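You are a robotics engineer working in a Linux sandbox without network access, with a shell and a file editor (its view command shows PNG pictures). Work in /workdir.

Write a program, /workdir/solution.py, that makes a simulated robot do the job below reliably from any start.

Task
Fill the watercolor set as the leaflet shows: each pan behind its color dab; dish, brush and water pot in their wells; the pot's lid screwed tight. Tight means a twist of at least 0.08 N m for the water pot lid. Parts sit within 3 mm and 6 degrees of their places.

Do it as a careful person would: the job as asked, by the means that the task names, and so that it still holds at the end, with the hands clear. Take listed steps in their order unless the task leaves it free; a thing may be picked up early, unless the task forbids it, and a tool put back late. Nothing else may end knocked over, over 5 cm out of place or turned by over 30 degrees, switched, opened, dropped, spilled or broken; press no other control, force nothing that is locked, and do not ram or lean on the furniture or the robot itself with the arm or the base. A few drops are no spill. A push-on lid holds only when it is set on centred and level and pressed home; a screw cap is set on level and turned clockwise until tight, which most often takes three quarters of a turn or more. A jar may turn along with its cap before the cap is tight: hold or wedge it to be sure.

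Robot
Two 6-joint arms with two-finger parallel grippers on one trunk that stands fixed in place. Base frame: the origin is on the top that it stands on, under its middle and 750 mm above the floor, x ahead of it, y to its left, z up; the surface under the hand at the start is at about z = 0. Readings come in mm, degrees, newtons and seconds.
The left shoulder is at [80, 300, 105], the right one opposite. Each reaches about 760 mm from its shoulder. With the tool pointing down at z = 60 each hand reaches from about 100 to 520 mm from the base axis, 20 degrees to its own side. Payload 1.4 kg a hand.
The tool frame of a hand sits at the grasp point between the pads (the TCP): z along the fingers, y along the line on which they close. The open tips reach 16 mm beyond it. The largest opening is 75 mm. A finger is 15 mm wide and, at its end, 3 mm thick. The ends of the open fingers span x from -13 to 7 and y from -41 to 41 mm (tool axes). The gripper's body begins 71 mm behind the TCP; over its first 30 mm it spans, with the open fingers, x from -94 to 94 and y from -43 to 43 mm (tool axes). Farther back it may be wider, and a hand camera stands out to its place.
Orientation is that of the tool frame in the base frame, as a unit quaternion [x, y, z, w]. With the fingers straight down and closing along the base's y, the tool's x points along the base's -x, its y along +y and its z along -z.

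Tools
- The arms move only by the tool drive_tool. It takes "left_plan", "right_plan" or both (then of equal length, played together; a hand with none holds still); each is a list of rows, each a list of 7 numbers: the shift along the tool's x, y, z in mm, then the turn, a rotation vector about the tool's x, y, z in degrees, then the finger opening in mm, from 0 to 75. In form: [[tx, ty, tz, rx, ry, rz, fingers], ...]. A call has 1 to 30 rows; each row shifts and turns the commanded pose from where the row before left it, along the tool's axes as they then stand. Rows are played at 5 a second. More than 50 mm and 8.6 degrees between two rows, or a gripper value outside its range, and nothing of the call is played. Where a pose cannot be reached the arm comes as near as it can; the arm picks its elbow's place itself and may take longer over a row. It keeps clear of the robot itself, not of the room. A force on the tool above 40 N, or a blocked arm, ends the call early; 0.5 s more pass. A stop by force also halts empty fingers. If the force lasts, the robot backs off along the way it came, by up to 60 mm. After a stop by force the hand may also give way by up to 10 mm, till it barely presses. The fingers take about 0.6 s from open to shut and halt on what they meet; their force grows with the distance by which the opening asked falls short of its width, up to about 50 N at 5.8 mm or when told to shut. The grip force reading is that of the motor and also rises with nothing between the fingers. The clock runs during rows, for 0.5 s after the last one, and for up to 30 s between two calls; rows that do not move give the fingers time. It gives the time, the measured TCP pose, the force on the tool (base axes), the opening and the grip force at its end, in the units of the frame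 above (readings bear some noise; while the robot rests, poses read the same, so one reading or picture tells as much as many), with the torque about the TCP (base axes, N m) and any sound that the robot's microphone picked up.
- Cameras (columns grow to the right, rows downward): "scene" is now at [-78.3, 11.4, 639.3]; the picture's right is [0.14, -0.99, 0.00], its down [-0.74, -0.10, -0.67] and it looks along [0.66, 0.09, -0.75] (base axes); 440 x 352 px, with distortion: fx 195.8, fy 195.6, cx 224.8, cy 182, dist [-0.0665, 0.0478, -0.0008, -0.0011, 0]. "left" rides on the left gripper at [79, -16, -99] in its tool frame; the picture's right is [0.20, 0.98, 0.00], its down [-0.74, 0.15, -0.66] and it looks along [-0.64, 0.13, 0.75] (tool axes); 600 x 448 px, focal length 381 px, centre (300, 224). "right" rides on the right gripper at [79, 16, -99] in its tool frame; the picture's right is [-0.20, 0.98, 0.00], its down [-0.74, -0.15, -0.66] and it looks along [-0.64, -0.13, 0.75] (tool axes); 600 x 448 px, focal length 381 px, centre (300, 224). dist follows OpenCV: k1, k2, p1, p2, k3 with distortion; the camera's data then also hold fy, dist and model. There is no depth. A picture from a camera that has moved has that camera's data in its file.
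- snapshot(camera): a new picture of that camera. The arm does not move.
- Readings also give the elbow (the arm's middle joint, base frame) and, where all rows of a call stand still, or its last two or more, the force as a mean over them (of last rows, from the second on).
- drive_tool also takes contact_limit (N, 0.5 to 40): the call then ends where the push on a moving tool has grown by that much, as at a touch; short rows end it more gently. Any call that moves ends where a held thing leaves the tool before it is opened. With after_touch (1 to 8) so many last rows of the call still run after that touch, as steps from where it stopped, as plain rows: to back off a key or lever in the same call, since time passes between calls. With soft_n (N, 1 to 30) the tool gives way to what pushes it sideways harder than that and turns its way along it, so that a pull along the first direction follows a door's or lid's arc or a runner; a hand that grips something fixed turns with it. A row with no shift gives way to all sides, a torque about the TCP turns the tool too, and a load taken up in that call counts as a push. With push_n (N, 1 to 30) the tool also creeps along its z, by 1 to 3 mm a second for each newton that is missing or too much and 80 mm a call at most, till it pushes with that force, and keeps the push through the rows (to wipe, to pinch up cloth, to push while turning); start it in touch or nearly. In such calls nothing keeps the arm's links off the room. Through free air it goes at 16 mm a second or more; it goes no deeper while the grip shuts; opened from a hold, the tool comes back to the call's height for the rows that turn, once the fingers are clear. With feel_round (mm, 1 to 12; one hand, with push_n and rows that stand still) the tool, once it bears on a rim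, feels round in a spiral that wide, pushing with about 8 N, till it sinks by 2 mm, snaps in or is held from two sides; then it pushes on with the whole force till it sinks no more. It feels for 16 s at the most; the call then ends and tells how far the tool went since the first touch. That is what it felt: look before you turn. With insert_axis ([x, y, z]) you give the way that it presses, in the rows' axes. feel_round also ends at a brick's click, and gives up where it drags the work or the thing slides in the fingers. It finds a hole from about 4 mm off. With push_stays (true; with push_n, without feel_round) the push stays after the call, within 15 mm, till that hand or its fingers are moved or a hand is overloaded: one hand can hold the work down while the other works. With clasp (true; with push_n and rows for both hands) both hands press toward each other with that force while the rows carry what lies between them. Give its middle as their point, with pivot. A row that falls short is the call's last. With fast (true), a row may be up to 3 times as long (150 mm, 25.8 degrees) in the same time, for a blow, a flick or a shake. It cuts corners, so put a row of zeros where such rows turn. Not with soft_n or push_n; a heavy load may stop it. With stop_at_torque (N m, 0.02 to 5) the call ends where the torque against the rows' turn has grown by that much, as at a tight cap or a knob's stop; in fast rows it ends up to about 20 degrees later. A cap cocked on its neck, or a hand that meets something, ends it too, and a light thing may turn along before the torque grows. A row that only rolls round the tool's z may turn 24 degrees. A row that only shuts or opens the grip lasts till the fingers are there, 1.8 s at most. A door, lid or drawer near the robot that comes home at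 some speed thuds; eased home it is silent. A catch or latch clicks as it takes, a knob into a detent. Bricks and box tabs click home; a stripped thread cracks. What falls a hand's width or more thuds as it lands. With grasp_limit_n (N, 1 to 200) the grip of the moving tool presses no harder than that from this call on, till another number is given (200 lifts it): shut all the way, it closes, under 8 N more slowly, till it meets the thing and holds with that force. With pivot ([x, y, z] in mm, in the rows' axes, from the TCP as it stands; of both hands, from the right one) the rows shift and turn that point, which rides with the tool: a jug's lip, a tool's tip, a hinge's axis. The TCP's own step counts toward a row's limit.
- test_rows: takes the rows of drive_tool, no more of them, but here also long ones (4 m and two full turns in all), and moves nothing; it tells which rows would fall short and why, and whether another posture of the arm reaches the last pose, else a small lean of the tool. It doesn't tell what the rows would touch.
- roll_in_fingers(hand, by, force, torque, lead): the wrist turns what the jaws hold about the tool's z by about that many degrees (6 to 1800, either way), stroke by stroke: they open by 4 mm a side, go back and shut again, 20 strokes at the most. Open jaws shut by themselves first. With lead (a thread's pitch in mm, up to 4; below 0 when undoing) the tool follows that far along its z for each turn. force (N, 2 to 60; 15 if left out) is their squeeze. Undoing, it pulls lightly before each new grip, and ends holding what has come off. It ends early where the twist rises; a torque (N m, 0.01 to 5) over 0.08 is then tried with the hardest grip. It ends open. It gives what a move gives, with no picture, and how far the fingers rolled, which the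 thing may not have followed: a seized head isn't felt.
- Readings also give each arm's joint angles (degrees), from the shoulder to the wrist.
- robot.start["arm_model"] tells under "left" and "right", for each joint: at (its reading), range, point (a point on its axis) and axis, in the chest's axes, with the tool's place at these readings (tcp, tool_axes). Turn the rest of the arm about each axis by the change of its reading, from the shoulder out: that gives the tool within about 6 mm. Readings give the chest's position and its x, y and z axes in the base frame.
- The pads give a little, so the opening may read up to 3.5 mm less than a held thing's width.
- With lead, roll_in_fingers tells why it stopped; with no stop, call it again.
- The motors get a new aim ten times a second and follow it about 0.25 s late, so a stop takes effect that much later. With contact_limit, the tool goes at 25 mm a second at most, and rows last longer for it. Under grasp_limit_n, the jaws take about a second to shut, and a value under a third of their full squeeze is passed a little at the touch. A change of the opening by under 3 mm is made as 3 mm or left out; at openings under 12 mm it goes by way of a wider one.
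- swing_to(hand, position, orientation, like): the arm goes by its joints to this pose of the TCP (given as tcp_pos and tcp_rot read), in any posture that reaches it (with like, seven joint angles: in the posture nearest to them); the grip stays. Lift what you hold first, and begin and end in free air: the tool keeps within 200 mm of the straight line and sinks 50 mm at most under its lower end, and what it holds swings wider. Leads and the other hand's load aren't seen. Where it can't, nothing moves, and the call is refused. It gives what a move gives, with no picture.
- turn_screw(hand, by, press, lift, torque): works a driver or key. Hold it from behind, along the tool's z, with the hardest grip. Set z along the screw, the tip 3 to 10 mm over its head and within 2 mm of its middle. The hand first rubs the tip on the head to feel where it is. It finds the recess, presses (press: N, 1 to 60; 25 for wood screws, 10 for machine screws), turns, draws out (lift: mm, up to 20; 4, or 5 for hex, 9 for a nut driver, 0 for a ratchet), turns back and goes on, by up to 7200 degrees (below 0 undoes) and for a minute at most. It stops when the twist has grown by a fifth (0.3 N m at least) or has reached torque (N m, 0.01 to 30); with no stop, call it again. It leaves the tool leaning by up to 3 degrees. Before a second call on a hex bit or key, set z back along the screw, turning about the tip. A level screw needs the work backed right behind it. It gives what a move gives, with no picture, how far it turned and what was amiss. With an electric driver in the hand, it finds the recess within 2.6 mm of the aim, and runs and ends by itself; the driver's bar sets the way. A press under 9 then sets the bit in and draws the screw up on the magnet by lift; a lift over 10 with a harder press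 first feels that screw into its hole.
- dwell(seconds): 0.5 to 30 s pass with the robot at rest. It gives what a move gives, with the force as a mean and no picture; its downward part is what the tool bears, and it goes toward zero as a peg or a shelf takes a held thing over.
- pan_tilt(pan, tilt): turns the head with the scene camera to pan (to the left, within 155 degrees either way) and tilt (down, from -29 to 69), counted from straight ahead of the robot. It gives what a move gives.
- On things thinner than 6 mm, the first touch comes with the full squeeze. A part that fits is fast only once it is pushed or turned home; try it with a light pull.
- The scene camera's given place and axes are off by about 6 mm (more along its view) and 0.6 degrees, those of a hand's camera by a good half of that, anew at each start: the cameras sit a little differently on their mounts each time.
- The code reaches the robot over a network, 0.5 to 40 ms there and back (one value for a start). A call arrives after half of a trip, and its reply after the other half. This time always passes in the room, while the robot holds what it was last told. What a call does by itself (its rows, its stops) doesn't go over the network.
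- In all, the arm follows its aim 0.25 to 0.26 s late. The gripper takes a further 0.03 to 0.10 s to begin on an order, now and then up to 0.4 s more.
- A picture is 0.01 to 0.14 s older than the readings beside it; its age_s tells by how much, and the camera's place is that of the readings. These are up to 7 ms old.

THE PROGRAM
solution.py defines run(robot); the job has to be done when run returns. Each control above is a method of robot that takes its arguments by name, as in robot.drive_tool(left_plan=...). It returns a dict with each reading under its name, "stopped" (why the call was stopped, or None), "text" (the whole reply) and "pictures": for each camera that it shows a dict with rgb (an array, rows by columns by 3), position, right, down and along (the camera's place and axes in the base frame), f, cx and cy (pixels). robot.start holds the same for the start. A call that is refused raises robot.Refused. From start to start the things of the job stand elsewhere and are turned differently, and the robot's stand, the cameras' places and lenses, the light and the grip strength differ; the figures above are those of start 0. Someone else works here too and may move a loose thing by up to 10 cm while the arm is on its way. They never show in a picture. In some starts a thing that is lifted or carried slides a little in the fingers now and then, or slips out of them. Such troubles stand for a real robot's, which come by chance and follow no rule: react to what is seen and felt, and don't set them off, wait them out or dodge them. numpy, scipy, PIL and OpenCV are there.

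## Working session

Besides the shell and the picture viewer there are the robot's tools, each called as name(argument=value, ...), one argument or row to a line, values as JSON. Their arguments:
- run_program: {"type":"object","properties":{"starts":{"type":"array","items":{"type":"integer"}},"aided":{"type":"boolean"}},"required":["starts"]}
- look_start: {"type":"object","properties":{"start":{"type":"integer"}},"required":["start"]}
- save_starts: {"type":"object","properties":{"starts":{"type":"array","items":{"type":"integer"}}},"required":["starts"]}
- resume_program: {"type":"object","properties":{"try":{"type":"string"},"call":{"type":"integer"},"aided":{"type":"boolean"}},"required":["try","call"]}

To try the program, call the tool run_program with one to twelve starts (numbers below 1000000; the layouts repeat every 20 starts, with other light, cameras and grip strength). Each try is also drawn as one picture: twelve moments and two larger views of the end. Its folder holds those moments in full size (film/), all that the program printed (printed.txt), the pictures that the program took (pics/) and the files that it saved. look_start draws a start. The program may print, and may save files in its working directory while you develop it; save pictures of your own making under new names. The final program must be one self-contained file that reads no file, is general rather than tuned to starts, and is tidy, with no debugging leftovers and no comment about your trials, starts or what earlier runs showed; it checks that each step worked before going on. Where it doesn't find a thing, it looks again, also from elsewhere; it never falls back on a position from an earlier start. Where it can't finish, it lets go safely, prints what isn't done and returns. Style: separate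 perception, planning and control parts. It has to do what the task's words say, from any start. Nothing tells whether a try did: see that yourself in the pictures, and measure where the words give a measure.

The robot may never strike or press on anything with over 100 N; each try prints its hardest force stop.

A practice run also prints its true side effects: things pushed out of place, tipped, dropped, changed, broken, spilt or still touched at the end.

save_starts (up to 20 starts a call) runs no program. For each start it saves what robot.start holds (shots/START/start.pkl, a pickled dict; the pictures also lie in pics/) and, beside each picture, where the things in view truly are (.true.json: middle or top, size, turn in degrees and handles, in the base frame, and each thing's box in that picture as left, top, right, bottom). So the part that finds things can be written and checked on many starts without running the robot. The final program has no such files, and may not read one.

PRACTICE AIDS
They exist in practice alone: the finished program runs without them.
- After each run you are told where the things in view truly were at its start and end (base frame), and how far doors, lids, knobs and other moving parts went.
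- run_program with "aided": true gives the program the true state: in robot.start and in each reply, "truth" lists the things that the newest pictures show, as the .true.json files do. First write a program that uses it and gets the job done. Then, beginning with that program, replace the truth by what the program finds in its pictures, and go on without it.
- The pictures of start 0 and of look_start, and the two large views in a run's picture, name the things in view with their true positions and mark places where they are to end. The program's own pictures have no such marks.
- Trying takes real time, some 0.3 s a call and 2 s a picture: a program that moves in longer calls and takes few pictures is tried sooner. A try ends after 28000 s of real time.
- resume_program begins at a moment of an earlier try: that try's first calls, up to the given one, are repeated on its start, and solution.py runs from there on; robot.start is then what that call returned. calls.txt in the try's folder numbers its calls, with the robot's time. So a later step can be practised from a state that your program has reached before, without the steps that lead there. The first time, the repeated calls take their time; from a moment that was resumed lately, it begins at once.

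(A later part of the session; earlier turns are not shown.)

```bash
cd /workdir; wc -l src/*.py; cat dev/cfg.py; cat runs/014_start13/printed.txt | head -60
```

```text
     4 src/build.py
   150 src/p0_head.py
   261 src/p1_edges.py
   158 src/p2_kin.py
    94 src/p3_marks.py
   307 src/p4_shapes.py
   204 src/p5_scene.py
   316 src/p6_plan.py
   181 src/p7_arm.py
   344 src/p8_job.py
  2019 total
import sol, devtrace
from sol import *
from devtrace import log,G,desc
def tr(name):
    for x in G.truth:
        if x['name']==name: return np.array(x['centre'])-G.origin,x['tilt'],x['yaw']
def main(robot):
    job=Job(robot,inverse(survey(robot))); job.prepare()
    pot,seat=job.scene.seats[-2:]
    job.fill(pot); job.take_stock(20 if job.scene.is_missing(LID) else 0)
    while True:
        part=job.scene.part_for(seat); move=job.planner.move(part,seat,job.busy)
        try:
            if move.rest is None: job.pick(part,seat,move); break
            job.transfer(part,seat,move)
        except Setback as e: job.recover(); job.take_stock(20)
    arm=move.arm; target=move.target
    feel=G.origin[1]>0
    def note(tag):
        arm.measure_load(arm.picture(job.scene.solids(1.5))[0])
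        print(tag,'est',twist_between(target,arm.load_pose)[:5],'F',arm.force,'lid',tr('water pot lid'),'pot',tr('square water pot'))
    for off in ([(2.5,0),(0,2.5),(-2,-2),(0,0),(1,-1),(-3,1)] if feel else [(3,0),(0,2.5),(2,0),(0,-1.7),(-1.3,0),(0,1),(0.6,0),(0,0)]):
        job.carry(arm,shifted(target,(*off,14)))
        arm.settle(shifted(target,(*off,5.5))@inverse(arm.held),0.6); print('---',off); note('above')
        if feel:
            r=robot.drive_tool(**{arm.hand+'_plan':[[0,0,0,0,0,0,0]]*3},push_n=8,feel_round=4); arm._read(r); arm.aim=arm.reading
            print([l[:300] for l in r['text'].split('\n') if not l.startswith(('left','right','t:','chest','head','truth'))],r['t'])
        else: arm.follow([shifted(target,(*off,-1.5))@inverse(arm.held)],step=2)
        note('down ')
        down=arm.tool
        arm.follow([shifted(down,UP*7)],step=2); note('up   ')
        if tr('square water pot')[0][2]>41:
            arm.follow([down],step=2)
            t=[nudged(down,(0,0,0.5*k,0,0,8*k)) for k in range(1,8)]
            arm.follow(t); note('undo ')
            arm.follow([shifted(t[-1],UP*6)],step=2); note('undo2')
            if tr('square water pot')[0][2]>41: print('still on'); break
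            arm.follow([shifted(t[-1],UP*12)])
--- (3, 0)
above est [ 3.1 -0.3  4.7 -0.1 -0.2] F [ 0.3  0.5 -0.3] lid (array([ 41.3, -98. ,  66. ]), 1, -60.0) pot (array([ 38.3, -98. ,  39. ]), 0, 0.0)
down  est [ 2.4 -0.3  3.  -0.   0.3] F [ 2.2  0.3 11.7] lid (array([ 41.3, -98. ,  65. ]), 0, -60.0) pot (array([ 38.3, -98. ,  38. ]), 0, 0.0)
up    est [ 3.4 -0.   8.6  0.   0.4] F [-0.1 -0.1  0.1] lid (array([ 41.3, -98. ,  70. ]), 0, -60.0) pot (array([ 38.3, -98. ,  39. ]), 0, 0.0)
--- (0, 2.5)
above est [-0.3  2.7  5.2 -0.  -0.2] F [ 0.9  0.4 -0.8] lid (array([ 38.3, -95. ,  67. ]), 1, -60.0) pot (array([ 38.3, -98. ,  39. ]), 0, 0.0)
down  est [-0.1  2.6  3.1  0.1 -0.3] F [ 0.2  0.3 11. ] lid (array([ 38.3, -95. ,  65. ]), 1, -60.0) pot (array([ 38.3, -98. ,  38. ]), 0, 0.0)
up    est [ 0.5  3.   8.7  0.1 -0.2] F [-0.4  0.6 -0.6] lid (array([ 38.3, -95. ,  70. ]), 1, -60.0) pot (array([ 38.3, -98. ,  39. ]), 0, 0.0)
--- (2, 0)
above est [ 2.2  0.1  5.2  0.1 -0.3] F [-1.   0.3  0.9] lid (array([ 40.3, -98. ,  67. ]), 1, -60.0) pot (array([ 38.3, -98. ,  39. ]), 0, 0.0)
down  est [ 2.  -0.   3.   0.1  0.3] F [ 2.5 -0.3 14.6] lid (array([ 40.3, -98. ,  65. ]), 0, -60.0) pot (array([ 38.3, -98. ,  38. ]), 0, 0.0)
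up    est [ 2.2  0.   7.7 -0.   0.6] F [ 0.7  0.3 -1.3] lid (array([ 40.3, -98. ,  69. ]), 1, -60.0) pot (array([ 38.3, -98. ,  39. ]), 0, 0.0)
--- (0, -1.7)
above est [ 0.2 -1.7  4.8  0.2  0.1] F [-0.6  0.1  0.3] lid (array([  38.3, -100. ,   66. ]), 1, -60.0) pot (array([ 38.3, -98. ,  39. ]), 0, 0.0)
down  est [-0.2 -1.2  2.9  0.4  0. ] F [ 0.5 -0.5 10.6] lid (array([ 38.3, -99. ,  65. ]), 1, -60.0) pot (array([ 38.3, -98. ,  38. ]), 0, 0.0)
up    est [-0.5 -1.3  8.6  0.3  0.2] F [-0.2 -0.2 -0.3] lid (array([ 37.3, -99. ,  70. ]), 1, -60.0) pot (array([ 38.3, -98. ,  39. ]), 0, 0.0)
--- (-1.3, 0)
above est [-1.4  0.1  5.2 -0.1  0. ] F [ 0.2 -0.8 -0.5] lid (array([ 36.3, -98. ,  67. ]), 1, -60.0) pot (array([ 38.3, -98. ,  39. ]), 0, 0.0)
down  est [-1.4 -0.   1.6  0.2 -5.9] F [ 0.3 -0.1  9.4] lid (array([ 36.3, -98. ,  63. ]), 7, -60.0) pot (array([ 38.3, -98. ,  38. ]), 0, 0.0)
up    est [-1.   0.   6.7  0.2 -5.9] F [-0.4  0.6 -0.5] lid (array([ 36.3, -98. ,  68. ]), 7, -60.0) pot (array([ 38.3, -98. ,  39. ]), 0, 0.0)
--- (0, 1)
above est [0.1 0.9 4.6 0.2 0.1] F [ 0.8 -0.1  0. ] lid (array([ 38.3, -97. ,  66. ]), 1, -60.0) pot (array([ 38.3, -98. ,  39. ]), 0, 0.0)
down  est [-0.7  0.1 -0.5  0.1  0. ] F [2.5 0.1 6.8] lid (array([ 37.3, -98. ,  61. ]), 1, -60.0) pot (array([ 38.3, -98. ,  39. ]), 1, 0.0)
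up    est [-0.5 -0.1  4.7  0.1  0. ] F [-0.1  0.  -0.2] lid (array([ 38.3, -98. ,  66. ]), 1, -60.0) pot (array([ 38.3, -98. ,  44. ]), 1, 0.0)
undo  est [ 0.6 -0.4  1.2 -0.2  0.4] F [2.6 0.8 0.1] lid (array([ 39.3, -98. ,  62. ]), 1, -50.0) pot (array([ 39.3, -98. ,  39. ]), 0, 1.0)
undo2 est [-0.9  0.2  6.9 -0.2  0.5] F [ 0.   0.1 -1.3] lid (array([ 37.3, -97. ,  68. ]), 1, -50.0) pot (array([ 39.3, -98. ,  39. ]), 0, 1.0)
--- (0.6, 0)
above est [ 0.7 -0.1  5.3 -0.2  0.2] F [-0.8 -0.4 -0.7] lid (array([ 39.3, -98. ,  67. ]), 1, -105.0) pot (array([ 39.3, -98. ,  39. ]), 0, 1.0)
down  est [-0.2 -0.5 -0.4  0.   0. ] F [ 1.7 -0.1  6.4] lid (array([ 38.3, -98. ,  61. ]), 1, -105.0) pot (array([ 38.3, -98. ,  39. ]), 1, 1.0)
up    est [-0.2 -0.3  4.1 -0.   0.1] F [-0.8  0.1 -0.6] lid (array([ 38.3, -98. ,  65. ]), 1, -105.0) pot (array([ 38.3, -98. ,  43. ]), 1, 1.0)
undo  est [0.1 0.5 0.9 0.  0.6] F [ 1.2  0.2 -0.3] lid (array([ 38.3, -97. ,  62. ]), 1, -98.0) pot (array([ 38.3, -97. ,  39. ]), 0, 1.0)
undo2 est [-0.5  0.3  7.6 -0.1  0.6] F [-0.2  0.6 -0.8] lid (array([ 38.3, -97. ,  69. ]), 1, -98.0) pot (array([ 38.3, -97. ,  39. ]), 0, 1.0)
--- (0, 0)
above est [-0.4  0.4  4.8  0.1  0. ] F [0.3 0.8 0.1] lid (array([ 38.3, -97. ,  66. ]), 1, -153.0) pot (array([ 38.3, -97. ,  39. ]), 0, 1.0)
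down  est [-0.4 -0.1 -0.4 -0.  -0.1] F [0.8 0.1 5.2] lid (array([ 38.3, -98. ,  61. ]), 1, -153.0) pot (array([ 38.3, -98. ,  39. ]), 1, 1.0)
up    est [-0.3 -0.2  5.4 -0.1  0. ] F [-0.3  0.7 -0.5] lid (array([ 38.3, -98. ,  67. ]), 1, -153.0) pot (array([ 38.3, -98. ,  44. ]), 1, 1.0)
undo  est [ 0.6  0.5  1.6  0.6 -0.2] F [0.5 0.2 0.7] lid (array([ 39.3, -97. ,  63. ]), 1, -148.0) pot (array([ 38.3, -98. ,  39. ]), 0, 1.0)
undo2 est [ 1.1  1.7  8.6  0.6 -0.1] F [0.7 0.3 0.2] lid (array([ 39.3, -96. ,  70. ]), 1, -147.0) pot (array([ 38.3, -98. ,  39. ]), 0, 1.0)
```

```bash
cd /workdir; cat src/p7*.py src/p8*.py
```

```text
# ======================================================================================
# Control: one arm
# ======================================================================================

class Setback(Exception):
    """A step did not work; the job looks at the scene again and goes on from there."""


class Arm:
    """Drives one arm by true tool poses in the set frame, and takes calibrated pictures with its camera."""

    def __init__(self, robot, hand, base):
        self.robot, self.hand = robot, hand
        self.chain = Chain(robot.start["arm_model"][hand], np.array(robot.start["chest position"]))
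        self.calibration = Calibration(self.chain, base)
        self._read(robot.start)
        self.aim, self.opening = self.reading, self.gap
        self.load, self.held = None, None  # the part in the fingers, and its pose in the tool frame
        self.lens = robot.start["pictures"][hand]
        axes = Rotation.from_matrix(np.array([self.lens[name] for name in ("right", "down", "along")]).T).as_matrix()
        self.mount = inverse(self.reading) @ pose(self.lens["position"], axes)
        self.board_color = np.array([90.0, 100.0, 95.0])
        self.foot = place_points(base, self.chain.foot * (1, 1, 0))
        side = np.sign(self.chain.foot[1])
        outward = side * np.degrees(np.arcsin(np.clip((300 - side * self.foot[1]) / 220, 0.1, 0.9)))
        self.parking = flat_pose(*self.foot, outward) @ pose((220, 0, 130), pointing_down(0, 5))
        inward = np.degrees(np.arctan2(-self.foot[1], -self.foot[0])) / 2
        self._midway = flat_pose(*self.foot, inward) @ pose((330, 0, 55), pointing_down(inward / -2, 5))
        self.fixes = 0  # how many pictures have calibrated the arm
        self.barred = []  # tool poses that have not worked
        self._rough = inverse(base), np.eye(4)
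        self._fell_short = False

    def _read(self, reply):
        hand = self.hand
        self.reading = pose(reply[f"{hand}_tcp_pos"], Rotation.from_quat(reply[f"{hand}_tcp_rot"]).as_matrix())
        self.gap = reply[f"{hand}_finger_gap"]
        self.force, self.torque = np.array(reply[f"{hand}_wrist_force"]), np.array(reply[f"{hand}_ft_torque"])

    @property
    def tool(self):
        return self.calibration.true_pose(self.reading)

    @property
    def yaw(self):
        return np.degrees(np.arctan2(-self.tool[1, 0], -self.tool[0, 0]))

    def room(self, tools):
        """By about how many degrees each of a stack of tool poses keeps within the arm's reach."""
        room = self.chain.solve(self._rough[0] @ tools @ self._rough[1])[1]
        for barred in self.barred:
            distances = np.linalg.norm(tools[..., :3, 3] - barred[:3, 3], axis=-1)
            chords = np.linalg.norm(tools[..., :3, :3] - barred[:3, :3], axis=(-2, -1))
            room = np.minimum(room, distances / 2 + 25 * chords - 8)
        return room

    def within_reach(self, tools):
        """These tool poses, each shifted and tilted a little where that brings it within reach."""
        tools, steps = np.array(tools), np.diag([4, 4, 0, 1.5, 1.5, 0])
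        for _ in range(15):
            for index in np.flatnonzero(self.room(tools) < 1):
                options = np.array([nudged(tools[index], step) for step in (*steps, *-steps)])
                tools[index] = options[self.room(options).argmax()]
        return tools

    def joints_for(self, tools):
        return self.chain.solve(self._rough[0] @ tools @ self._rough[1])[0]

    def tool_for(self, joints):
        return inverse(self._rough[0]) @ self.chain.forward(joints)[0] @ inverse(self._rough[1])

    def drive(self, aims, opening=None, step=30.0, swing=8.0, **options):
        """Commands the arm through these readings and lets it come to rest; tells whether it got through."""
        self.opening = float(np.clip(self.opening if opening is None else opening, 0, FULL_OPENING))
        rows, before = [], self.reading
        for aim in aims:
            twist = twist_between(self.aim, aim)
            count = int(np.ceil(max(np.linalg.norm(twist[:3]) / step, np.linalg.norm(twist[3:]) / swing, 0.01)))
            for _ in range(count):
                axes = self.aim[:3, :3]
                rows.append([*map(float, np.r_[twist[:3] @ axes, twist[3:] @ axes] / count), self.opening])
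                self.aim = nudged(self.aim, twist / count)
        rows.append([0.0] * 6 + [self.opening])
        for some in np.array_split(rows, int(np.ceil(len(rows) / 30))):
            reply = self.robot.drive_tool(**{f"{self.hand}_plan": some.tolist()}, **options)
            self._read(reply)
            self._fell_short = "out of reach" in reply["text"]
            if reply["stopped"] or self._fell_short:
                self.aim = self.reading
                break
        self.calibration.moved(apart(before, self.reading)[0] + 3 * apart(before, self.reading)[1])
        return not reply["stopped"]

    def follow(self, tools, opening=None, **options):
        """Moves the tool through these true poses; tells whether nothing stopped it."""
        free = self.drive([self.calibration.reading_for(tool) for tool in tools], opening, **options)
        if self._fell_short and np.any(np.greater(apart(self.tool, tools[-1]), 4)):
            self.barred.append(tools[-1])
            raise Setback(f"the {self.hand} arm cannot reach there")
        return free

    def trust_reading(self, share):
        """Takes this share of the present lag for lasting, so that later commands make up for it."""
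        self.aim = nudged(self.aim, share * twist_between(self.aim, self.reading))

    def settle(self, tool, distance=1.2, angle=0.8, **options):
        """Corrects the soft arm's lag until the tool is this near to the pose."""
        for _ in range(3):
            if np.all(np.less(apart(self.tool, tool), (distance, angle))):
                break
            if apart(self.aim, self.calibration.reading_for(tool))[0] < 0.1:
                self.trust_reading(0.7)
            if not self.follow([tool], **options):
                break

    def ease_load(self, frames):
        """Brings the load exactly to the first of these poses, then slowly through the others."""
        first, *others = np.array(frames) @ inverse(self.held)
        self.settle(first)
        self.follow(others, step=2.5, swing=3.0)

    def grip(self, force):
        self.drive([], 0, grasp_limit_n=force)

    def snapshot(self):
        return self.robot.snapshot(camera=self.hand)["pictures"][self.hand]

    def calibrate_mount(self):
        """Finds the camera's place on the hand from the fingers' outlines at several openings."""
        shots = [(self.lens, self.robot.start[f"{self.hand}_finger_gap"])]
        for opening in (70, 50, Lookouts.GAP):
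            self.drive([], opening)
            shots.append((self.snapshot(), self.gap))
        self.mount = find_mount(shots, self.mount)

    def picture(self, solids):
        """A picture with its true camera pose, and whether that agrees with the landmarks not hidden by the solids."""
        tool = self.tool
        picture = Picture(self.snapshot(), tool @ self.mount)

        def block_with_hand(load_too):
            pieces = [(piece, 1.2) for piece in finger_pieces(self.load_width() if self.load else self.gap)]
            if self.load and load_too:
                pieces.append((place_points(self.held, self.load.shape.corners), 3.0))
            picture.blockers = [Solid(place_points(tool, corners), margin) for corners, margin in pieces]

        block_with_hand(True)
        fit = locate(picture, self.calibration.doubt(self.reading), solids)
        located = fit.support > 0.68 and fit.count >= 25 if self.fixes > 2 else fit.support > 0.78 and fit.count >= 120
        if located:
            self.fixes += 1
            self.calibration.learn(self.reading, inverse(fit.pose) @ tool, fit.information)
            self._rough = self.calibration.rough_reading(self._midway)
            tool = inverse(fit.pose) @ tool
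            picture.camera = tool @ self.mount
        block_with_hand(False)
        return picture, located or (self.fixes > 2 and (fit.count < 40 or fit.support > 0.55))

    def measure_load(self, picture):
        """Finds how the load lies in the fingers; it can slide along their faces and turn between them."""
        shape, tool = self.load.shape, picture.camera @ inverse(self.mount)
        axes = np.kron(np.eye(2), tool[:3, :3])
        fast, slid = (fit_part(picture, shape, tool @ self.held, axes @ deviations @ axes.T, reaches)
                      for deviations, reaches in ((spread([0.25] * 3, [0.5] * 3), (4, 2)),
                                                  (spread([3, 0.8, 3], [1.5, 8, 2]), (16, 12, 8, 4, 2))))
        fit = fast if fast.support > slid.support - 0.04 else slid
        if fit.support > 0.6:
            self.held = inverse(tool) @ fit.pose
        return fit

    def has_load(self):
        return self.load is not None and self.gap > max(self.load_width() - 6, 3)

    @property
    def load_pose(self):
        return self.tool @ self.held

    def load_width(self):
        return np.ptp(place_points(self.held, self.load.shape.corners)[:, 1])


# ======================================================================================
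# Control: the job
# ======================================================================================

class Job:
    ROUNDS, ATTEMPTS = 3, 8
    LIFT = 16.0  # a load waits this high over its well
    TIGHT = 0.22  # N m

    def __init__(self, robot, base):
        self.scene = Scene()
        self.arms = [Arm(robot, hand, base) for hand in ("left", "right")]
        self.planner = Planner(self.scene, self.arms)
        self.lookouts = {}
        self.busy = None  # the arm that is not parked
        self.unseen = Lookouts.LIKELIHOOD.copy()
        self.lid_tight = False

    # ---- moving and looking

    def park(self):
        if self.busy:
            self.travel(self.busy, self.busy.parking, Lookouts.GAP)

    def travel(self, arm, tool, opening=None):
        if arm is not self.busy:
            self.park()
            self.busy = arm
        if not arm.follow(self.planner.route(arm, tool, opening or arm.gap), opening):
            arm.barred.append(tool)
            raise Setback(f"the {arm.hand} arm was stopped on its way")

    def look(self, arm):
        picture, usable = arm.picture(self.scene.solids(1.5))
        if not usable:
            return
        ground = Ground(picture, arm.board_color)
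        arm.board_color = ground.board_color
        if arm.load:
            arm.measure_load(picture)
            ground.hide(place_points(picture.camera @ inverse(arm.mount) @ arm.held, arm.load.shape.corners))
        self.scene.observe(ground)

    def visit(self, arm, index):
        lookouts = self.lookouts[arm]
        self.unseen[lookouts.shows[index]] *= 0.05
        try:
            self.travel(arm, lookouts.tools[index], Lookouts.GAP)
        except Setback as setback:
            print(f"looking around: {setback}")
        self.look(self.busy)

    def prepare(self):
        """Draws both hands back, then calibrates each arm on views of the holder from several sides."""
        for arm in self.arms:
            arm.follow(arm.within_reach([shifted(arm.tool, -100 * X_AXIS)]))
            arm.calibrate_mount()
            arm.follow(self.planner.route(arm, arm.parking, arm.gap))
        for arm in self.arms:
            self.lookouts[arm] = Lookouts(arm, self.planner)
            for index in self.lookouts[arm].around_holder(10):
                self.visit(arm, index)
                if arm.fixes >= 5:
                    break
            self.lookouts[arm] = Lookouts(arm, self.planner)

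    def take_stock(self, looks):
        """Confirms the parts that are in doubt, and takes up to so many looks for those that are missing."""
        scene = self.scene
        for step in range(looks + 16):
            if scene.lost:
                self.unseen = Lookouts.LIKELIHOOD + 30 * sum(Lookouts.near(place, 70) for place in scene.lost)
                scene.lost.clear()
            doubtful = [part for part in scene.parts if not part.confirmed]
            if doubtful:
                self.inspect(min(doubtful, key=lambda part: np.linalg.norm(part.middle - self.busy.tool[:3, 3])))
            elif step < looks and any(scene.is_missing(seat.shape) for seat in scene.seats):
                self.visit(*self.best_lookout(self.unseen))
            else:
                return

    def best_lookout(self, weights, tried=()):
        """The arm and the lookout that show most of these weights, unlike those tried."""
        worths = [self.lookouts[arm].worths(weights, [index for other, index in tried if other is arm])
                  * (1 if arm is self.busy else 0.6) for arm in self.arms]
        side = np.argmax([worth.max() for worth in worths])
        return self.arms[side], worths[side].argmax()

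    def inspect(self, part):
        """Makes sure of a part's pose with a close look, or else forgets the part."""
        tried = []
        for _ in range(3):
            weights = Lookouts.near(part.middle, 45 if part.shape is BRUSH else 20)
            for other in self.scene.parts:
                weights += 0.15 * Lookouts.near(other.middle, 20) * (not other.confirmed)
            tried.append(self.best_lookout(weights, tried))
            self.visit(*tried[-1])
            if part.confirmed or part not in self.scene.parts:
                return
        self.scene.forget(part)

    # ---- handling

    def pick(self, part, seat, move):
        arm, shape = move.arm, part.shape
        opening = self.planner.widest_opening(arm, move.start @ move.grip, part, move.width, 25)
        self.travel(arm, move.start @ move.grip @ pose(-UP * Planner.HOVER), opening)
        part.range = np.inf
        self.look(arm)
        if (part not in self.scene.parts or not part.confirmed or self.scene.seat_for(part) is not seat
                or np.any(np.greater(shape.apart(part.pose, move.start), 8))):
            raise Setback(f"the {shape.name} is not as it was seen before")
        start = shape.nearest_turn(part.pose, move.start)
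        tool = start @ move.grip
        part.range = np.inf
        arm.settle(tool @ pose(-UP * (shape.height - shape.grip_height + 10)), 2.0, 1.5)
        arm.settle(tool, contact_limit=12)
        arm.grip(shape.grip_force)
        if not -4.5 < arm.gap - move.width < 2.5:
            arm.drive([], opening)
            arm.follow([tool @ pose(-UP * Planner.HOVER)])
            arm.barred.append(tool)
            raise Setback(f"the fingers missed the {shape.name}")
        twist = twist_between(inverse(move.grip), inverse(arm.tool) @ start)
        arm.load, arm.held = part, nudged(inverse(move.grip), twist * (1, 0, 1, 0, 1, 0))
        self.scene.take(part)
        if not arm.follow([shifted(tool, UP * 25)]):
            raise Setback(f"the {shape.name} could not be lifted")

    def carry(self, arm, frame):
        """Brings the load to this pose and sees there how it lies in the fingers."""
        self.travel(arm, frame @ inverse(arm.held))
        self.look_at_load(arm)

    def look_at_load(self, arm):
        if not arm.has_load():
            raise Setback(f"the {arm.load.shape.name} has slipped out of the fingers")
        self.look(arm)

    def insert(self, arm, seat, target):
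        """Feels the load into its seat, and tries another corner if it hangs on the rim."""
        tried = []
        while ways := [signs for signs in self.planner.ways_in(arm, seat, target) if signs not in tried]:
            tried.append(ways[0])
            arm.ease_load(self.planner.entry(seat, target, ways[0]))
            self.look_at_load(arm)
            distance, angle = seat.shape.apart(arm.load_pose, target)
            if distance < 2.0 and angle < 3.5:
                return
            arm.follow([shifted(arm.tool, UP * (seat.depth + 5))])
            self.carry(arm, shifted(target, UP * (seat.depth - seat.travel + self.LIFT)))
        raise Setback(f"the {seat.shape.name} does not go in")

    def lay(self, arm, target):
        """Brings the load over a free spot and lowers it there."""
        self.carry(arm, shifted(target, UP * self.LIFT))
        tool = target @ inverse(arm.held)
        arm.settle(shifted(tool, UP * 5))
        arm.settle(tool, contact_limit=12)

    def let_go(self, arm, expected):
        """Opens the fingers, takes the hand off the load and looks at what it has left."""
        part = arm.load
        arm.drive([], self.planner.widest_opening(arm, arm.tool, part, arm.load_width(), 13))
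        arm.load = None
        self.scene.put(part, expected)
        self.draw_back(arm)

    def draw_back(self, arm):
        lifted = shifted(arm.tool, UP * 12)
        arm.follow(arm.within_reach([lifted, lifted @ pose(UP * (12 - Planner.HOVER))]))
        arm.drive([], arm.opening + 15)
        self.look(arm)

    def transfer(self, part, seat, move):
        arm, target = move.arm, move.target
        self.pick(part, seat, move)
        if move.rest is not None:
            self.lay(arm, target)
        else:
            self.carry(arm, shifted(target, UP * (seat.depth - seat.travel + self.LIFT)))
            if seat.shape is BRUSH:
                arm.ease_load(self.planner.brush_entry(target))
            else:
                self.insert(arm, seat, target)
        self.let_go(arm, target if move.rest is None else move.rest)

    def set_aside(self, arm):
        """Puts the load on a free spot of the board, or else down to where it is."""
        spot = self.planner.spot_for_load(arm)
        if spot is None:
            spot = arm.load_pose
            spot[2, 3] -= max(min(z - ground_height(x, y) for x, y, z in place_points(spot, arm.load.shape.corners)), 0)
        arm.follow(arm.within_reach([shifted(arm.tool, UP * 15)]))
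        self.lay(arm, spot)
        self.let_go(arm, arm.load_pose)

    def screw(self, lid, seat):
        """Turns the lid clockwise, stroke by stroke, until it resists twice in a row; the well holds the pot."""
        arm, yaws = max(((arm, self.planner.stroke(arm, seat)) for arm in self.arms),
                        key=lambda option: len(option[1]) + 4 * (option[0] is self.busy))
        if len(yaws) < 5:
            raise Setback("no hand can turn the lid")
        self.travel(arm, Planner.lid_grip(seat, yaws[0], seat.travel + 20), Planner.LID_OPENING)
        self.look(arm)
        if lid not in self.scene.parts or not seat.bears(lid.pose):
            raise Setback("the lid is not on the pot")
        lid.pose, lid.range = shifted(seat.goal, UP * np.clip(lid.pose[2, 3] - seat.goal[2, 3], 0, seat.travel)), np.inf
        span = yaws[0] - yaws[-1]
        if self.lid_tight:  # tight, yet not down: it is cocked and has to be undone first
            for _ in range(1 + 500 // span):
                self.turn_lid(arm, lid, seat, yaws[::-1], 4 * self.TIGHT)
        self.lid_tight = resisted = False
        for _ in range(1200 // span):
            before = resisted
            turned, resisted = self.turn_lid(arm, lid, seat, yaws, self.TIGHT)
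            if before and resisted and turned < 30:
                self.lid_tight = True
                break
        self.draw_back(arm)

    @staticmethod
    def turn_lid(arm, lid, seat, yaws, torque):
        """One stroke through these yaws; tells how far it went clockwise, and whether this torque ended it."""
        height = lid.pose[2, 3] - seat.goal[2, 3]
        way_back = np.linspace(np.clip(arm.yaw, min(yaws), max(yaws)), yaws[0], 12)
        arm.follow([Planner.lid_grip(seat, yaw, height) for yaw in way_back], Planner.LID_OPENING)
        arm.settle(Planner.lid_grip(seat, yaws[0], height), 1.5, 1.5)
        arm.grip(LID.grip_force)
        held = abs(arm.gap - 2 * LID.half[1]) < 4
        heights = np.clip(height - (yaws[0] - np.array(yaws)) * LID_LEAD / 360, 0, seat.travel) - 1.5
        try:
            free = held and arm.follow([Planner.lid_grip(seat, *step) for step in zip(yaws, heights)], stop_at_torque=torque)
        finally:
            arm.drive([], Planner.LID_OPENING)
        if not held:
            raise Setback("the fingers missed the lid")
        turned = yaws[0] - arm.yaw
        lid.pose = shifted(seat.goal, UP * np.clip(height - turned * LID_LEAD / 360, 0, seat.travel))
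        return turned, not free

    def recover(self):
        """Frees the hand after a setback: sets its load aside, or notes where it was lost."""
        arm = self.busy
        for _ in range(3):
            try:
                if arm.has_load():
                    self.set_aside(arm)
                return self.drop_load(arm)
            except Setback as setback:
                print(f"freeing the hand: {setback}")
        self.drop_load(arm)

    def drop_load(self, arm):
        """Opens the fingers where they are; a load that was in them has to be found again."""
        if arm.load:
            arm.drive([], arm.load_width() + Planner.PICK_SLACK)
            self.scene.put(arm.load, arm.load_pose)
            self.scene.forget(arm.load)
            arm.load = None

    # ---- the order of work

    def is_done(self, seat):
        return self.scene.is_filled(seat) and (seat.shape is not LID or self.lid_tight)

    def undone(self):
        return [seat for seat in self.scene.seats if not self.is_done(seat)]

    def advance(self, seat, part):
        """Takes the next step toward having this part in its seat."""
        if seat.shape is LID and seat.bears(part.pose):
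            return self.screw(part, seat)
        self.lid_tight &= seat.shape is not LID
        intruder = self.scene.in_the_way(seat, part)
        if intruder:
            part, seat = intruder, self.scene.seat_for(intruder)
        move = self.planner.move(part, seat, self.busy)
        if move is None:
            part.range = np.inf
            for arm in self.arms:
                arm.barred.clear()
        elif intruder:
            self.pick(part, seat, move)
            self.set_aside(move.arm)
        else:
            self.transfer(part, seat, move)

    def fill(self, seat):
        for arm in self.arms:
            arm.barred.clear()
        for _ in range(self.ATTEMPTS):
            try:
                self.take_stock(30 if self.scene.lost or self.scene.is_missing(seat.shape) else 0)
                part = self.scene.part_for(seat)
                if part is None or self.is_done(seat) or (seat.base and not self.is_done(seat.base)):
                    return
                self.advance(seat, part)
            except Setback as setback:
                print(f"{seat.name}: {setback}")
                self.recover()

    def review(self):
        """Looks at every part once more; the pot cannot have moved under a lid that is in place."""
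        for part in self.scene.parts:
            if part.shape is not POT:
                part.range = np.inf
        self.take_stock(0)

    def work(self):
        self.prepare()
        for _ in range(self.ROUNDS):
            for seat in self.undone():
                self.fill(seat)
            self.review()
            if not self.undone():
                break
        self.park()


def survey(robot):
    """The set frame in the base frame, or None if the head doesn't see the holder whichever way it looks."""
    holder = find_holder(robot.start["pictures"]["scene"])
    for pan, tilt in ((0, 55), (25, 55), (-25, 55), (0, 40), (50, 55), (-50, 55)):
        if holder is None:
            robot.pan_tilt(pan=pan, tilt=tilt)
            holder = find_holder(robot.snapshot(camera="scene")["pictures"]["scene"])
    return holder


def run(robot):
    holder = survey(robot)
    if holder is None:
        print("Not done: the holder was not found.")
        return
    job = Job(robot, inverse(holder))
    try:
        job.work()
    except (Setback, robot.Refused) as trouble:
        print(f"Stopped: {trouble}")
        job.recover()
    names = [seat.name for seat in job.undone()]
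    print(f"Not done: {', '.join(names)}." if names else "The set is filled and the lid is tight.")
```

```bash
cd /workdir; cat src/p0*.py src/p5*.py
```

```text
"""Fill the watercolor set: pans, brush, dish, water pot and the pot's lid.

All work is done in the *set frame*: its origin lies on the table under the middle of the wooden
holder, x points away from the robot, y to the left and z up. Lengths are in mm, angles in degrees.
The arms' readings are several degrees off, so each hand camera picture of the holder or the board
also calibrates its arm.
"""
import itertools
from dataclasses import dataclass, field
from typing import NamedTuple

import cv2
import numpy as np
from scipy.ndimage import gaussian_filter1d
from scipy.optimize import linear_sum_assignment
from scipy.spatial import ConvexHull
from scipy.spatial.transform import Rotation

# ======================================================================================
# Dimensions of the set and of the hand
# ======================================================================================

BOARD_MIDDLE, BOARD_HALF, BOARD_TOP, BOARD_RIM = np.array([20.0, 0.0]), np.array([135.0, 440.0]), 12.0, 6.1
REST_MIDDLE, REST_HALF, REST_FLOOR, REST_TOP = (124.5, 0.0), (8.5, 39.0), 19.0, 25.0  # the brush's two rests
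HOLDER_HALF, HOLDER_TOP = np.array([70.0, 135.0]), 30.0
PAN_WELLS = [(x, 112.0 - 29.0 * k) for x in (46.0, -6.0) for k in range(6)]  # in the leaflet's order
PAN_WELL_HALF = (16.33, 11.33)
DAB_OFFSET, DAB_HALF = -22.5, (4.0, 9.8)
BRUSH_WELL, BRUSH_WELL_HALF = (-51.9, 40.0), (4.35, 71.5)
DISH_WELL, DISH_WELL_RADIUS = (-29.9, -94.1), 26.4
POT_WELL, POT_WELL_HALF = (38.1, -98.1), (18.33, 18.33)
PAN_WELL_DEPTH, BRUSH_WELL_DEPTH, DISH_WELL_DEPTH, POT_WELL_DEPTH = 6.0, 4.7, 5.0, 12.0
LID_DEPTH, LID_TRAVEL, LID_LEAD = 8.0, 4.3, 3.0  # how far the tight lid reaches down the neck, and how far it screws
LEAFLET_FOOT, LEAFLET_LEAN = 166.0, 24.0

FULL_OPENING = 75.0
# A finger's outline as its camera sees it (tool axes; y counts outward from the jaw's face).
FINGER_OUTLINE = np.array([[6.03, 22.35, -48.0], [5.74, 7.61, -12.24], [5.68, 2.69, 15.58],
                           [4.39, 0.25, 16.03], [-7.62, -0.35, 13.05], [-68.0, 3.08, -55.0]])
# A finger's cross-sections: z, far x, inner y, outer y.
FINGER_SECTIONS = [(16.0, -6.5, 0.0, 2.7), (-12.0, -30.0, 1.0, 7.6), (-50.0, -64.0, 3.0, 23.0),
                   (-66.0, -76.0, 3.5, 25.0)]
FINGER_NEAR_X = 6.0


# ======================================================================================
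# Geometry
# ======================================================================================

X_AXIS, Y_AXIS, UP = np.eye(3)


def turn(vector):
    """Rotation matrix of a rotation vector in degrees."""
    return cv2.Rodrigues(np.radians(np.asarray(vector, float)))[0]


def turn_vector(matrix):
    return np.degrees(Rotation.from_matrix(matrix).as_rotvec())


def pose(position=(0, 0, 0), rotation=None):
    result = np.eye(4)
    result[:3, 3] = position
    if rotation is not None:
        result[:3, :3] = rotation
    return result


def flat_pose(x, y, z, yaw=0.0):
    return pose((x, y, z), turn((0, 0, yaw)))


def inverse(frame):
    return np.linalg.inv(frame)


def place_points(frame, points):
    return np.asarray(points, float) @ frame[:3, :3].T + frame[:3, 3]


def shifted(frame, shift):
    """The frame (or stack of frames) moved along the outer axes."""
    result = np.array(frame)
    result[..., :3, 3] += shift
    return result


def nudged(frame, twist):
    """The frame shifted by twist[:3] and turned about its own origin by twist[3:] (outer axes)."""
    return pose(frame[:3, 3] + twist[:3], turn(twist[3:]) @ frame[:3, :3])


def twist_between(start, end):
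    """The twist for which nudged(start, twist) is end."""
    return np.r_[end[:3, 3] - start[:3, 3], turn_vector(end[:3, :3] @ start[:3, :3].T)]


def apart(first, second):
    """Distance and angle between two poses."""
    twist = twist_between(first, second)
    return np.linalg.norm(twist[:3]), np.linalg.norm(twist[3:])


def unit(vector):
    vector = np.asarray(vector, float)
    return vector / np.maximum(np.linalg.norm(vector, axis=-1, keepdims=True), 1e-9)


def angle_between(first, second):
    return np.degrees(np.arccos(np.clip(unit(first) @ unit(second), -1, 1)))


def pointing_down(yaw, pitch=0.0, roll=0.0):
    """Tool rotation with the fingers down, the camera looking toward yaw, the fingers pitched that way."""
    return turn((0, 0, yaw)) @ turn((0, -pitch, 0)) @ turn((roll, 0, 0)) @ np.diag([-1.0, 1.0, -1.0])


def spread(*deviations):
    """Covariance of independent values with these standard deviations."""
    return np.diag(np.square(np.concatenate([np.atleast_1d(d) for d in deviations]).astype(float)))


def box_corners(half, bottom, top):
    return np.array(list(itertools.product((-half[0], half[0]), (-half[1], half[1]), (bottom, top))), float)


def cylinder_corners(radius, bottom, top):
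    angles = np.radians(np.arange(0, 360, 22.5))
    return np.array([(radius * np.cos(a), radius * np.sin(a), z) for a in angles for z in (bottom, top)])


def finger_pieces(gap):
    """Corners of the convex pieces of both fingers, in the tool frame."""
    pieces = []
    for side in (1, -1):
        rings = [[(x, side * (gap / 2 + y), z) for x in (FINGER_NEAR_X, far) for y in (inner, outer)]
                 for z, far, inner, outer in FINGER_SECTIONS]
        pieces += [np.array(lower + upper) for lower, upper in zip(rings, rings[1:])]
    return pieces


def ground_height(x, y):
    """Height of what a part would rest on at these places."""
    tops = ((BOARD_MIDDLE, BOARD_HALF, BOARD_TOP), ((0, 0), HOLDER_HALF, HOLDER_TOP),
            (REST_MIDDLE, (3, REST_HALF[1]), REST_FLOOR))
    return np.max([top * ((np.abs(x - middle[0]) < half[0]) & (np.abs(y - middle[1]) < half[1]))
                   for middle, half, top in tops], axis=0)



# ======================================================================================
# Perception: what lies where
# ======================================================================================

class Tone:
    """A color that is averaged over pictures; close and steep views count most."""

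    def __init__(self):
        self.total, self.weight = np.zeros(3), 0.0

    def add(self, ground, frame, half):
        tone = ground.paint(frame, half)
        if tone is not None:
            view = (ground.picture.eye - frame[:3, 3]) / 200
            weight = (view @ frame[:3, 2] / (view @ view)) ** 4
            self.total, self.weight = self.total + weight * tone, self.weight + weight

    def differs_from(self, other):
        if not (self.weight and other.weight):
            return 1.0
        first, second = (np.exp(0.7 * tone.total / tone.weight) for tone in (self, other))
        change = first / first.mean() - second / second.mean()
        return float(np.hypot(np.linalg.norm(change), 0.7 * np.log(first.mean() / second.mean())))


@dataclass(eq=False)
class Part:
    shape: Shape
    pose: np.ndarray
    range: float = np.inf  # from how far a picture has confirmed the pose
    paint: Tone = field(default_factory=Tone)

    @property
    def confirmed(self):
        return self.range < np.inf

    @property
    def middle(self):
        return place_points(self.pose, self.shape.middle)

    @property
    def corners(self):
        return place_points(self.pose, self.shape.corners)


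@dataclass(eq=False)
class Seat:
    """Where a part belongs, and how deep it sinks in there."""
    name: str
    shape: Shape
    goal: np.ndarray
    depth: float
    travel: float = 0.0  # how much of the depth it has to be screwed down
    base: "Seat" = None  # the seat that has to be filled first
    dab: Tone = field(default_factory=Tone)

    @property
    def landing(self):
        return shifted(self.goal, UP * self.travel)

    def holds(self, frame):
        distance, angle = self.shape.apart(frame, self.goal)
        return distance < 2.3 and angle < 4.0

    def bears(self, frame):
        """Whether a part with this pose rests on the seat, be it screwed down or not."""
        offset = place_points(frame, self.shape.middle) - place_points(self.landing, self.shape.middle)
        return np.hypot(*offset[:2]) < 3 and -self.travel - 3 < offset[2] < 2.5 and self.shape.apart(frame, self.goal)[1] < 6


def make_seats():
    """The seats in the leaflet's order."""
    def well(name, shape, middle, depth, yaw=0):
        return Seat(name, shape, flat_pose(*middle, HOLDER_TOP - depth, yaw), depth)

    seats = [well(f"pan {k % 6 + 1} of the {('back', 'front')[k // 6]} row", PAN, middle, PAN_WELL_DEPTH)
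             for k, middle in enumerate(PAN_WELLS)]
    seats += [well("dish", DISH, DISH_WELL, DISH_WELL_DEPTH), well("brush", BRUSH, BRUSH_WELL, BRUSH_WELL_DEPTH, -90),
              well("water pot", POT, POT_WELL, POT_WELL_DEPTH)]
    pot = seats[-1]
    return seats + [Seat("lid", LID, shifted(pot.goal, UP * (POT.height - LID_DEPTH)), LID_DEPTH, LID_TRAVEL, pot)]


class Scene:
    """The parts that lie about or sit in their seats, as last seen."""
    SURE_RANGE = 270  # a part that is in full view this near is either recognized or gone

    def __init__(self):
        self.seats = make_seats()
        self.parts = []
        self.carried = []
        self.lost = []  # places where a part was last known to be

    def all_of(self, shape):
        return [part for part in self.parts + self.carried if part.shape is shape]

    def is_missing(self, shape):
        return len(self.all_of(shape)) < sum(seat.shape is shape for seat in self.seats)

    def forget(self, part):
        self.parts.remove(part)
        self.lost.append(part.middle)

    def take(self, part):
        self.parts.remove(part)
        self.carried.append(part)

    def put(self, part, expected):
        self.carried.remove(part)
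        self.parts.append(part)
        part.pose, part.range = expected, np.inf

    def part_for(self, seat):
        """The part that belongs in this seat, or None if it hasn't been found."""
        parts = self.all_of(seat.shape)
        if seat.shape is not PAN or not parts:
            return min(parts, key=lambda part: np.linalg.norm(part.middle), default=None)
        seats = [other for other in self.seats if other.shape is PAN]
        costs = np.array([[other.dab.differs_from(part.paint) ** 2 for part in parts] for other in seats])
        return {seats[i]: parts[j] for i, j in zip(*linear_sum_assignment(costs))}.get(seat)

    def seat_for(self, part):
        return max(self.seats, key=lambda seat: (self.part_for(seat) is part, seat.shape is part.shape))

    def is_filled(self, seat):
        part = self.part_for(seat)
        return part is not None and part.confirmed and seat.holds(part.pose)

    def in_the_way(self, seat, part):
        """Another part that lies on the seat, or None."""
        middle, reach = seat.goal[:3, 3], np.abs(seat.goal[:2, :2] @ seat.shape.half) + 1
        for other in self.parts:
            points = np.vstack([other.corners + share * (other.middle - other.corners) for share in (0.15, 0.5, 1)])
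            over = (np.abs(points - middle)[:, :2] < reach).all(axis=1) & (points[:, 2] > middle[2])
            if other is not part and over.any() and not self.seat_for(other).holds(other.pose):
                return other
        return None

    def solids(self, margin):
        return [HOLDER_SOLID] + [Solid(part.corners, margin) for part in self.parts]

    def observe(self, ground):
        """Brings the known parts up to date with a picture, and takes in those that are new in it."""
        eye, confirmed = ground.picture.eye, list(self.carried)
        for part in sorted(self.parts, key=lambda part: np.linalg.norm(part.middle - eye)):
            if self._check(ground, part):
                confirmed.append(part)
            if part in self.parts:
                ground.hide(part.corners)
        for shape in (POT, DISH, LID, PAN, BRUSH):
            for found in ground.search(shape):
                part = Part(shape, found)
                self._read_paint(ground, part)
                unseen = [other for other in self.all_of(shape) if other not in confirmed]
                if unseen and not self.is_missing(shape):  # the one most like it may have been moved here
                    min(unseen, key=lambda other: other.paint.differs_from(part.paint)).range = np.inf
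                self.parts.append(part)
                confirmed.append(part)
        for seat in self.seats:
            if seat.shape is PAN:
                seat.dab.add(ground, shifted(seat.goal, (DAB_OFFSET, 0, seat.depth)), np.multiply(DAB_HALF, 0.6))

    def _check(self, ground, part):
        """Measures a known part anew if the picture shows it well; forgets it if it is gone."""
        picture, shape = ground.picture, part.shape
        distance = np.linalg.norm(part.middle - picture.eye)
        points = shape.edges(place_points(inverse(part.pose), picture.eye)).placed(part.pose).points
        points = points[points[:, 2] > ground_height(*part.middle[:2]) - 1]
        share = picture.shows(points).mean() if len(points) and distance < Ground.RANGE else 0
        if share < 0.6:
            return False
        found = self._seated(ground, shape, part.pose)
        if found is None:
            fit = fit_resting(picture, shape, part.pose)
            if not ground.bears_out(shape, fit, 0.5):
                plain_view = share > 0.75 and distance < min(self.SURE_RANGE, part.range + 80)
                if plain_view and not (fit.support > 0.55 and ground.has_tint(shape, fit.pose)):
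                    self.forget(part)
                return False
            found = fit.pose
        if distance < part.range + 30:
            part.pose, part.range = found, distance
        self._read_paint(ground, part)
        return True

    def _seated(self, ground, shape, frame):
        """The part's pose if the picture shows it in the seat near this pose, else None."""
        for seat in self.seats:
            if seat.shape is shape and shape.apart(frame, seat.goal)[0] < 12:
                goal = shape.nearest_turn(seat.goal, frame)
                fit = fit_part(ground.picture, shape, goal, shape.play, (10, 6, 3, 2)[shape is not BRUSH:])
                if fit.support > 0.7 and fit.count > 20 and ground.has_tint(shape, goal):
                    if seat.holds(fit.pose):
                        return goal
                    if shape is BRUSH:
                        return fit.pose
        return None

    @staticmethod
    def _read_paint(ground, part):
        if part.shape is PAN:
            part.paint.add(ground, part.pose @ pose(UP * PAN.height), (11, 6.5))
```

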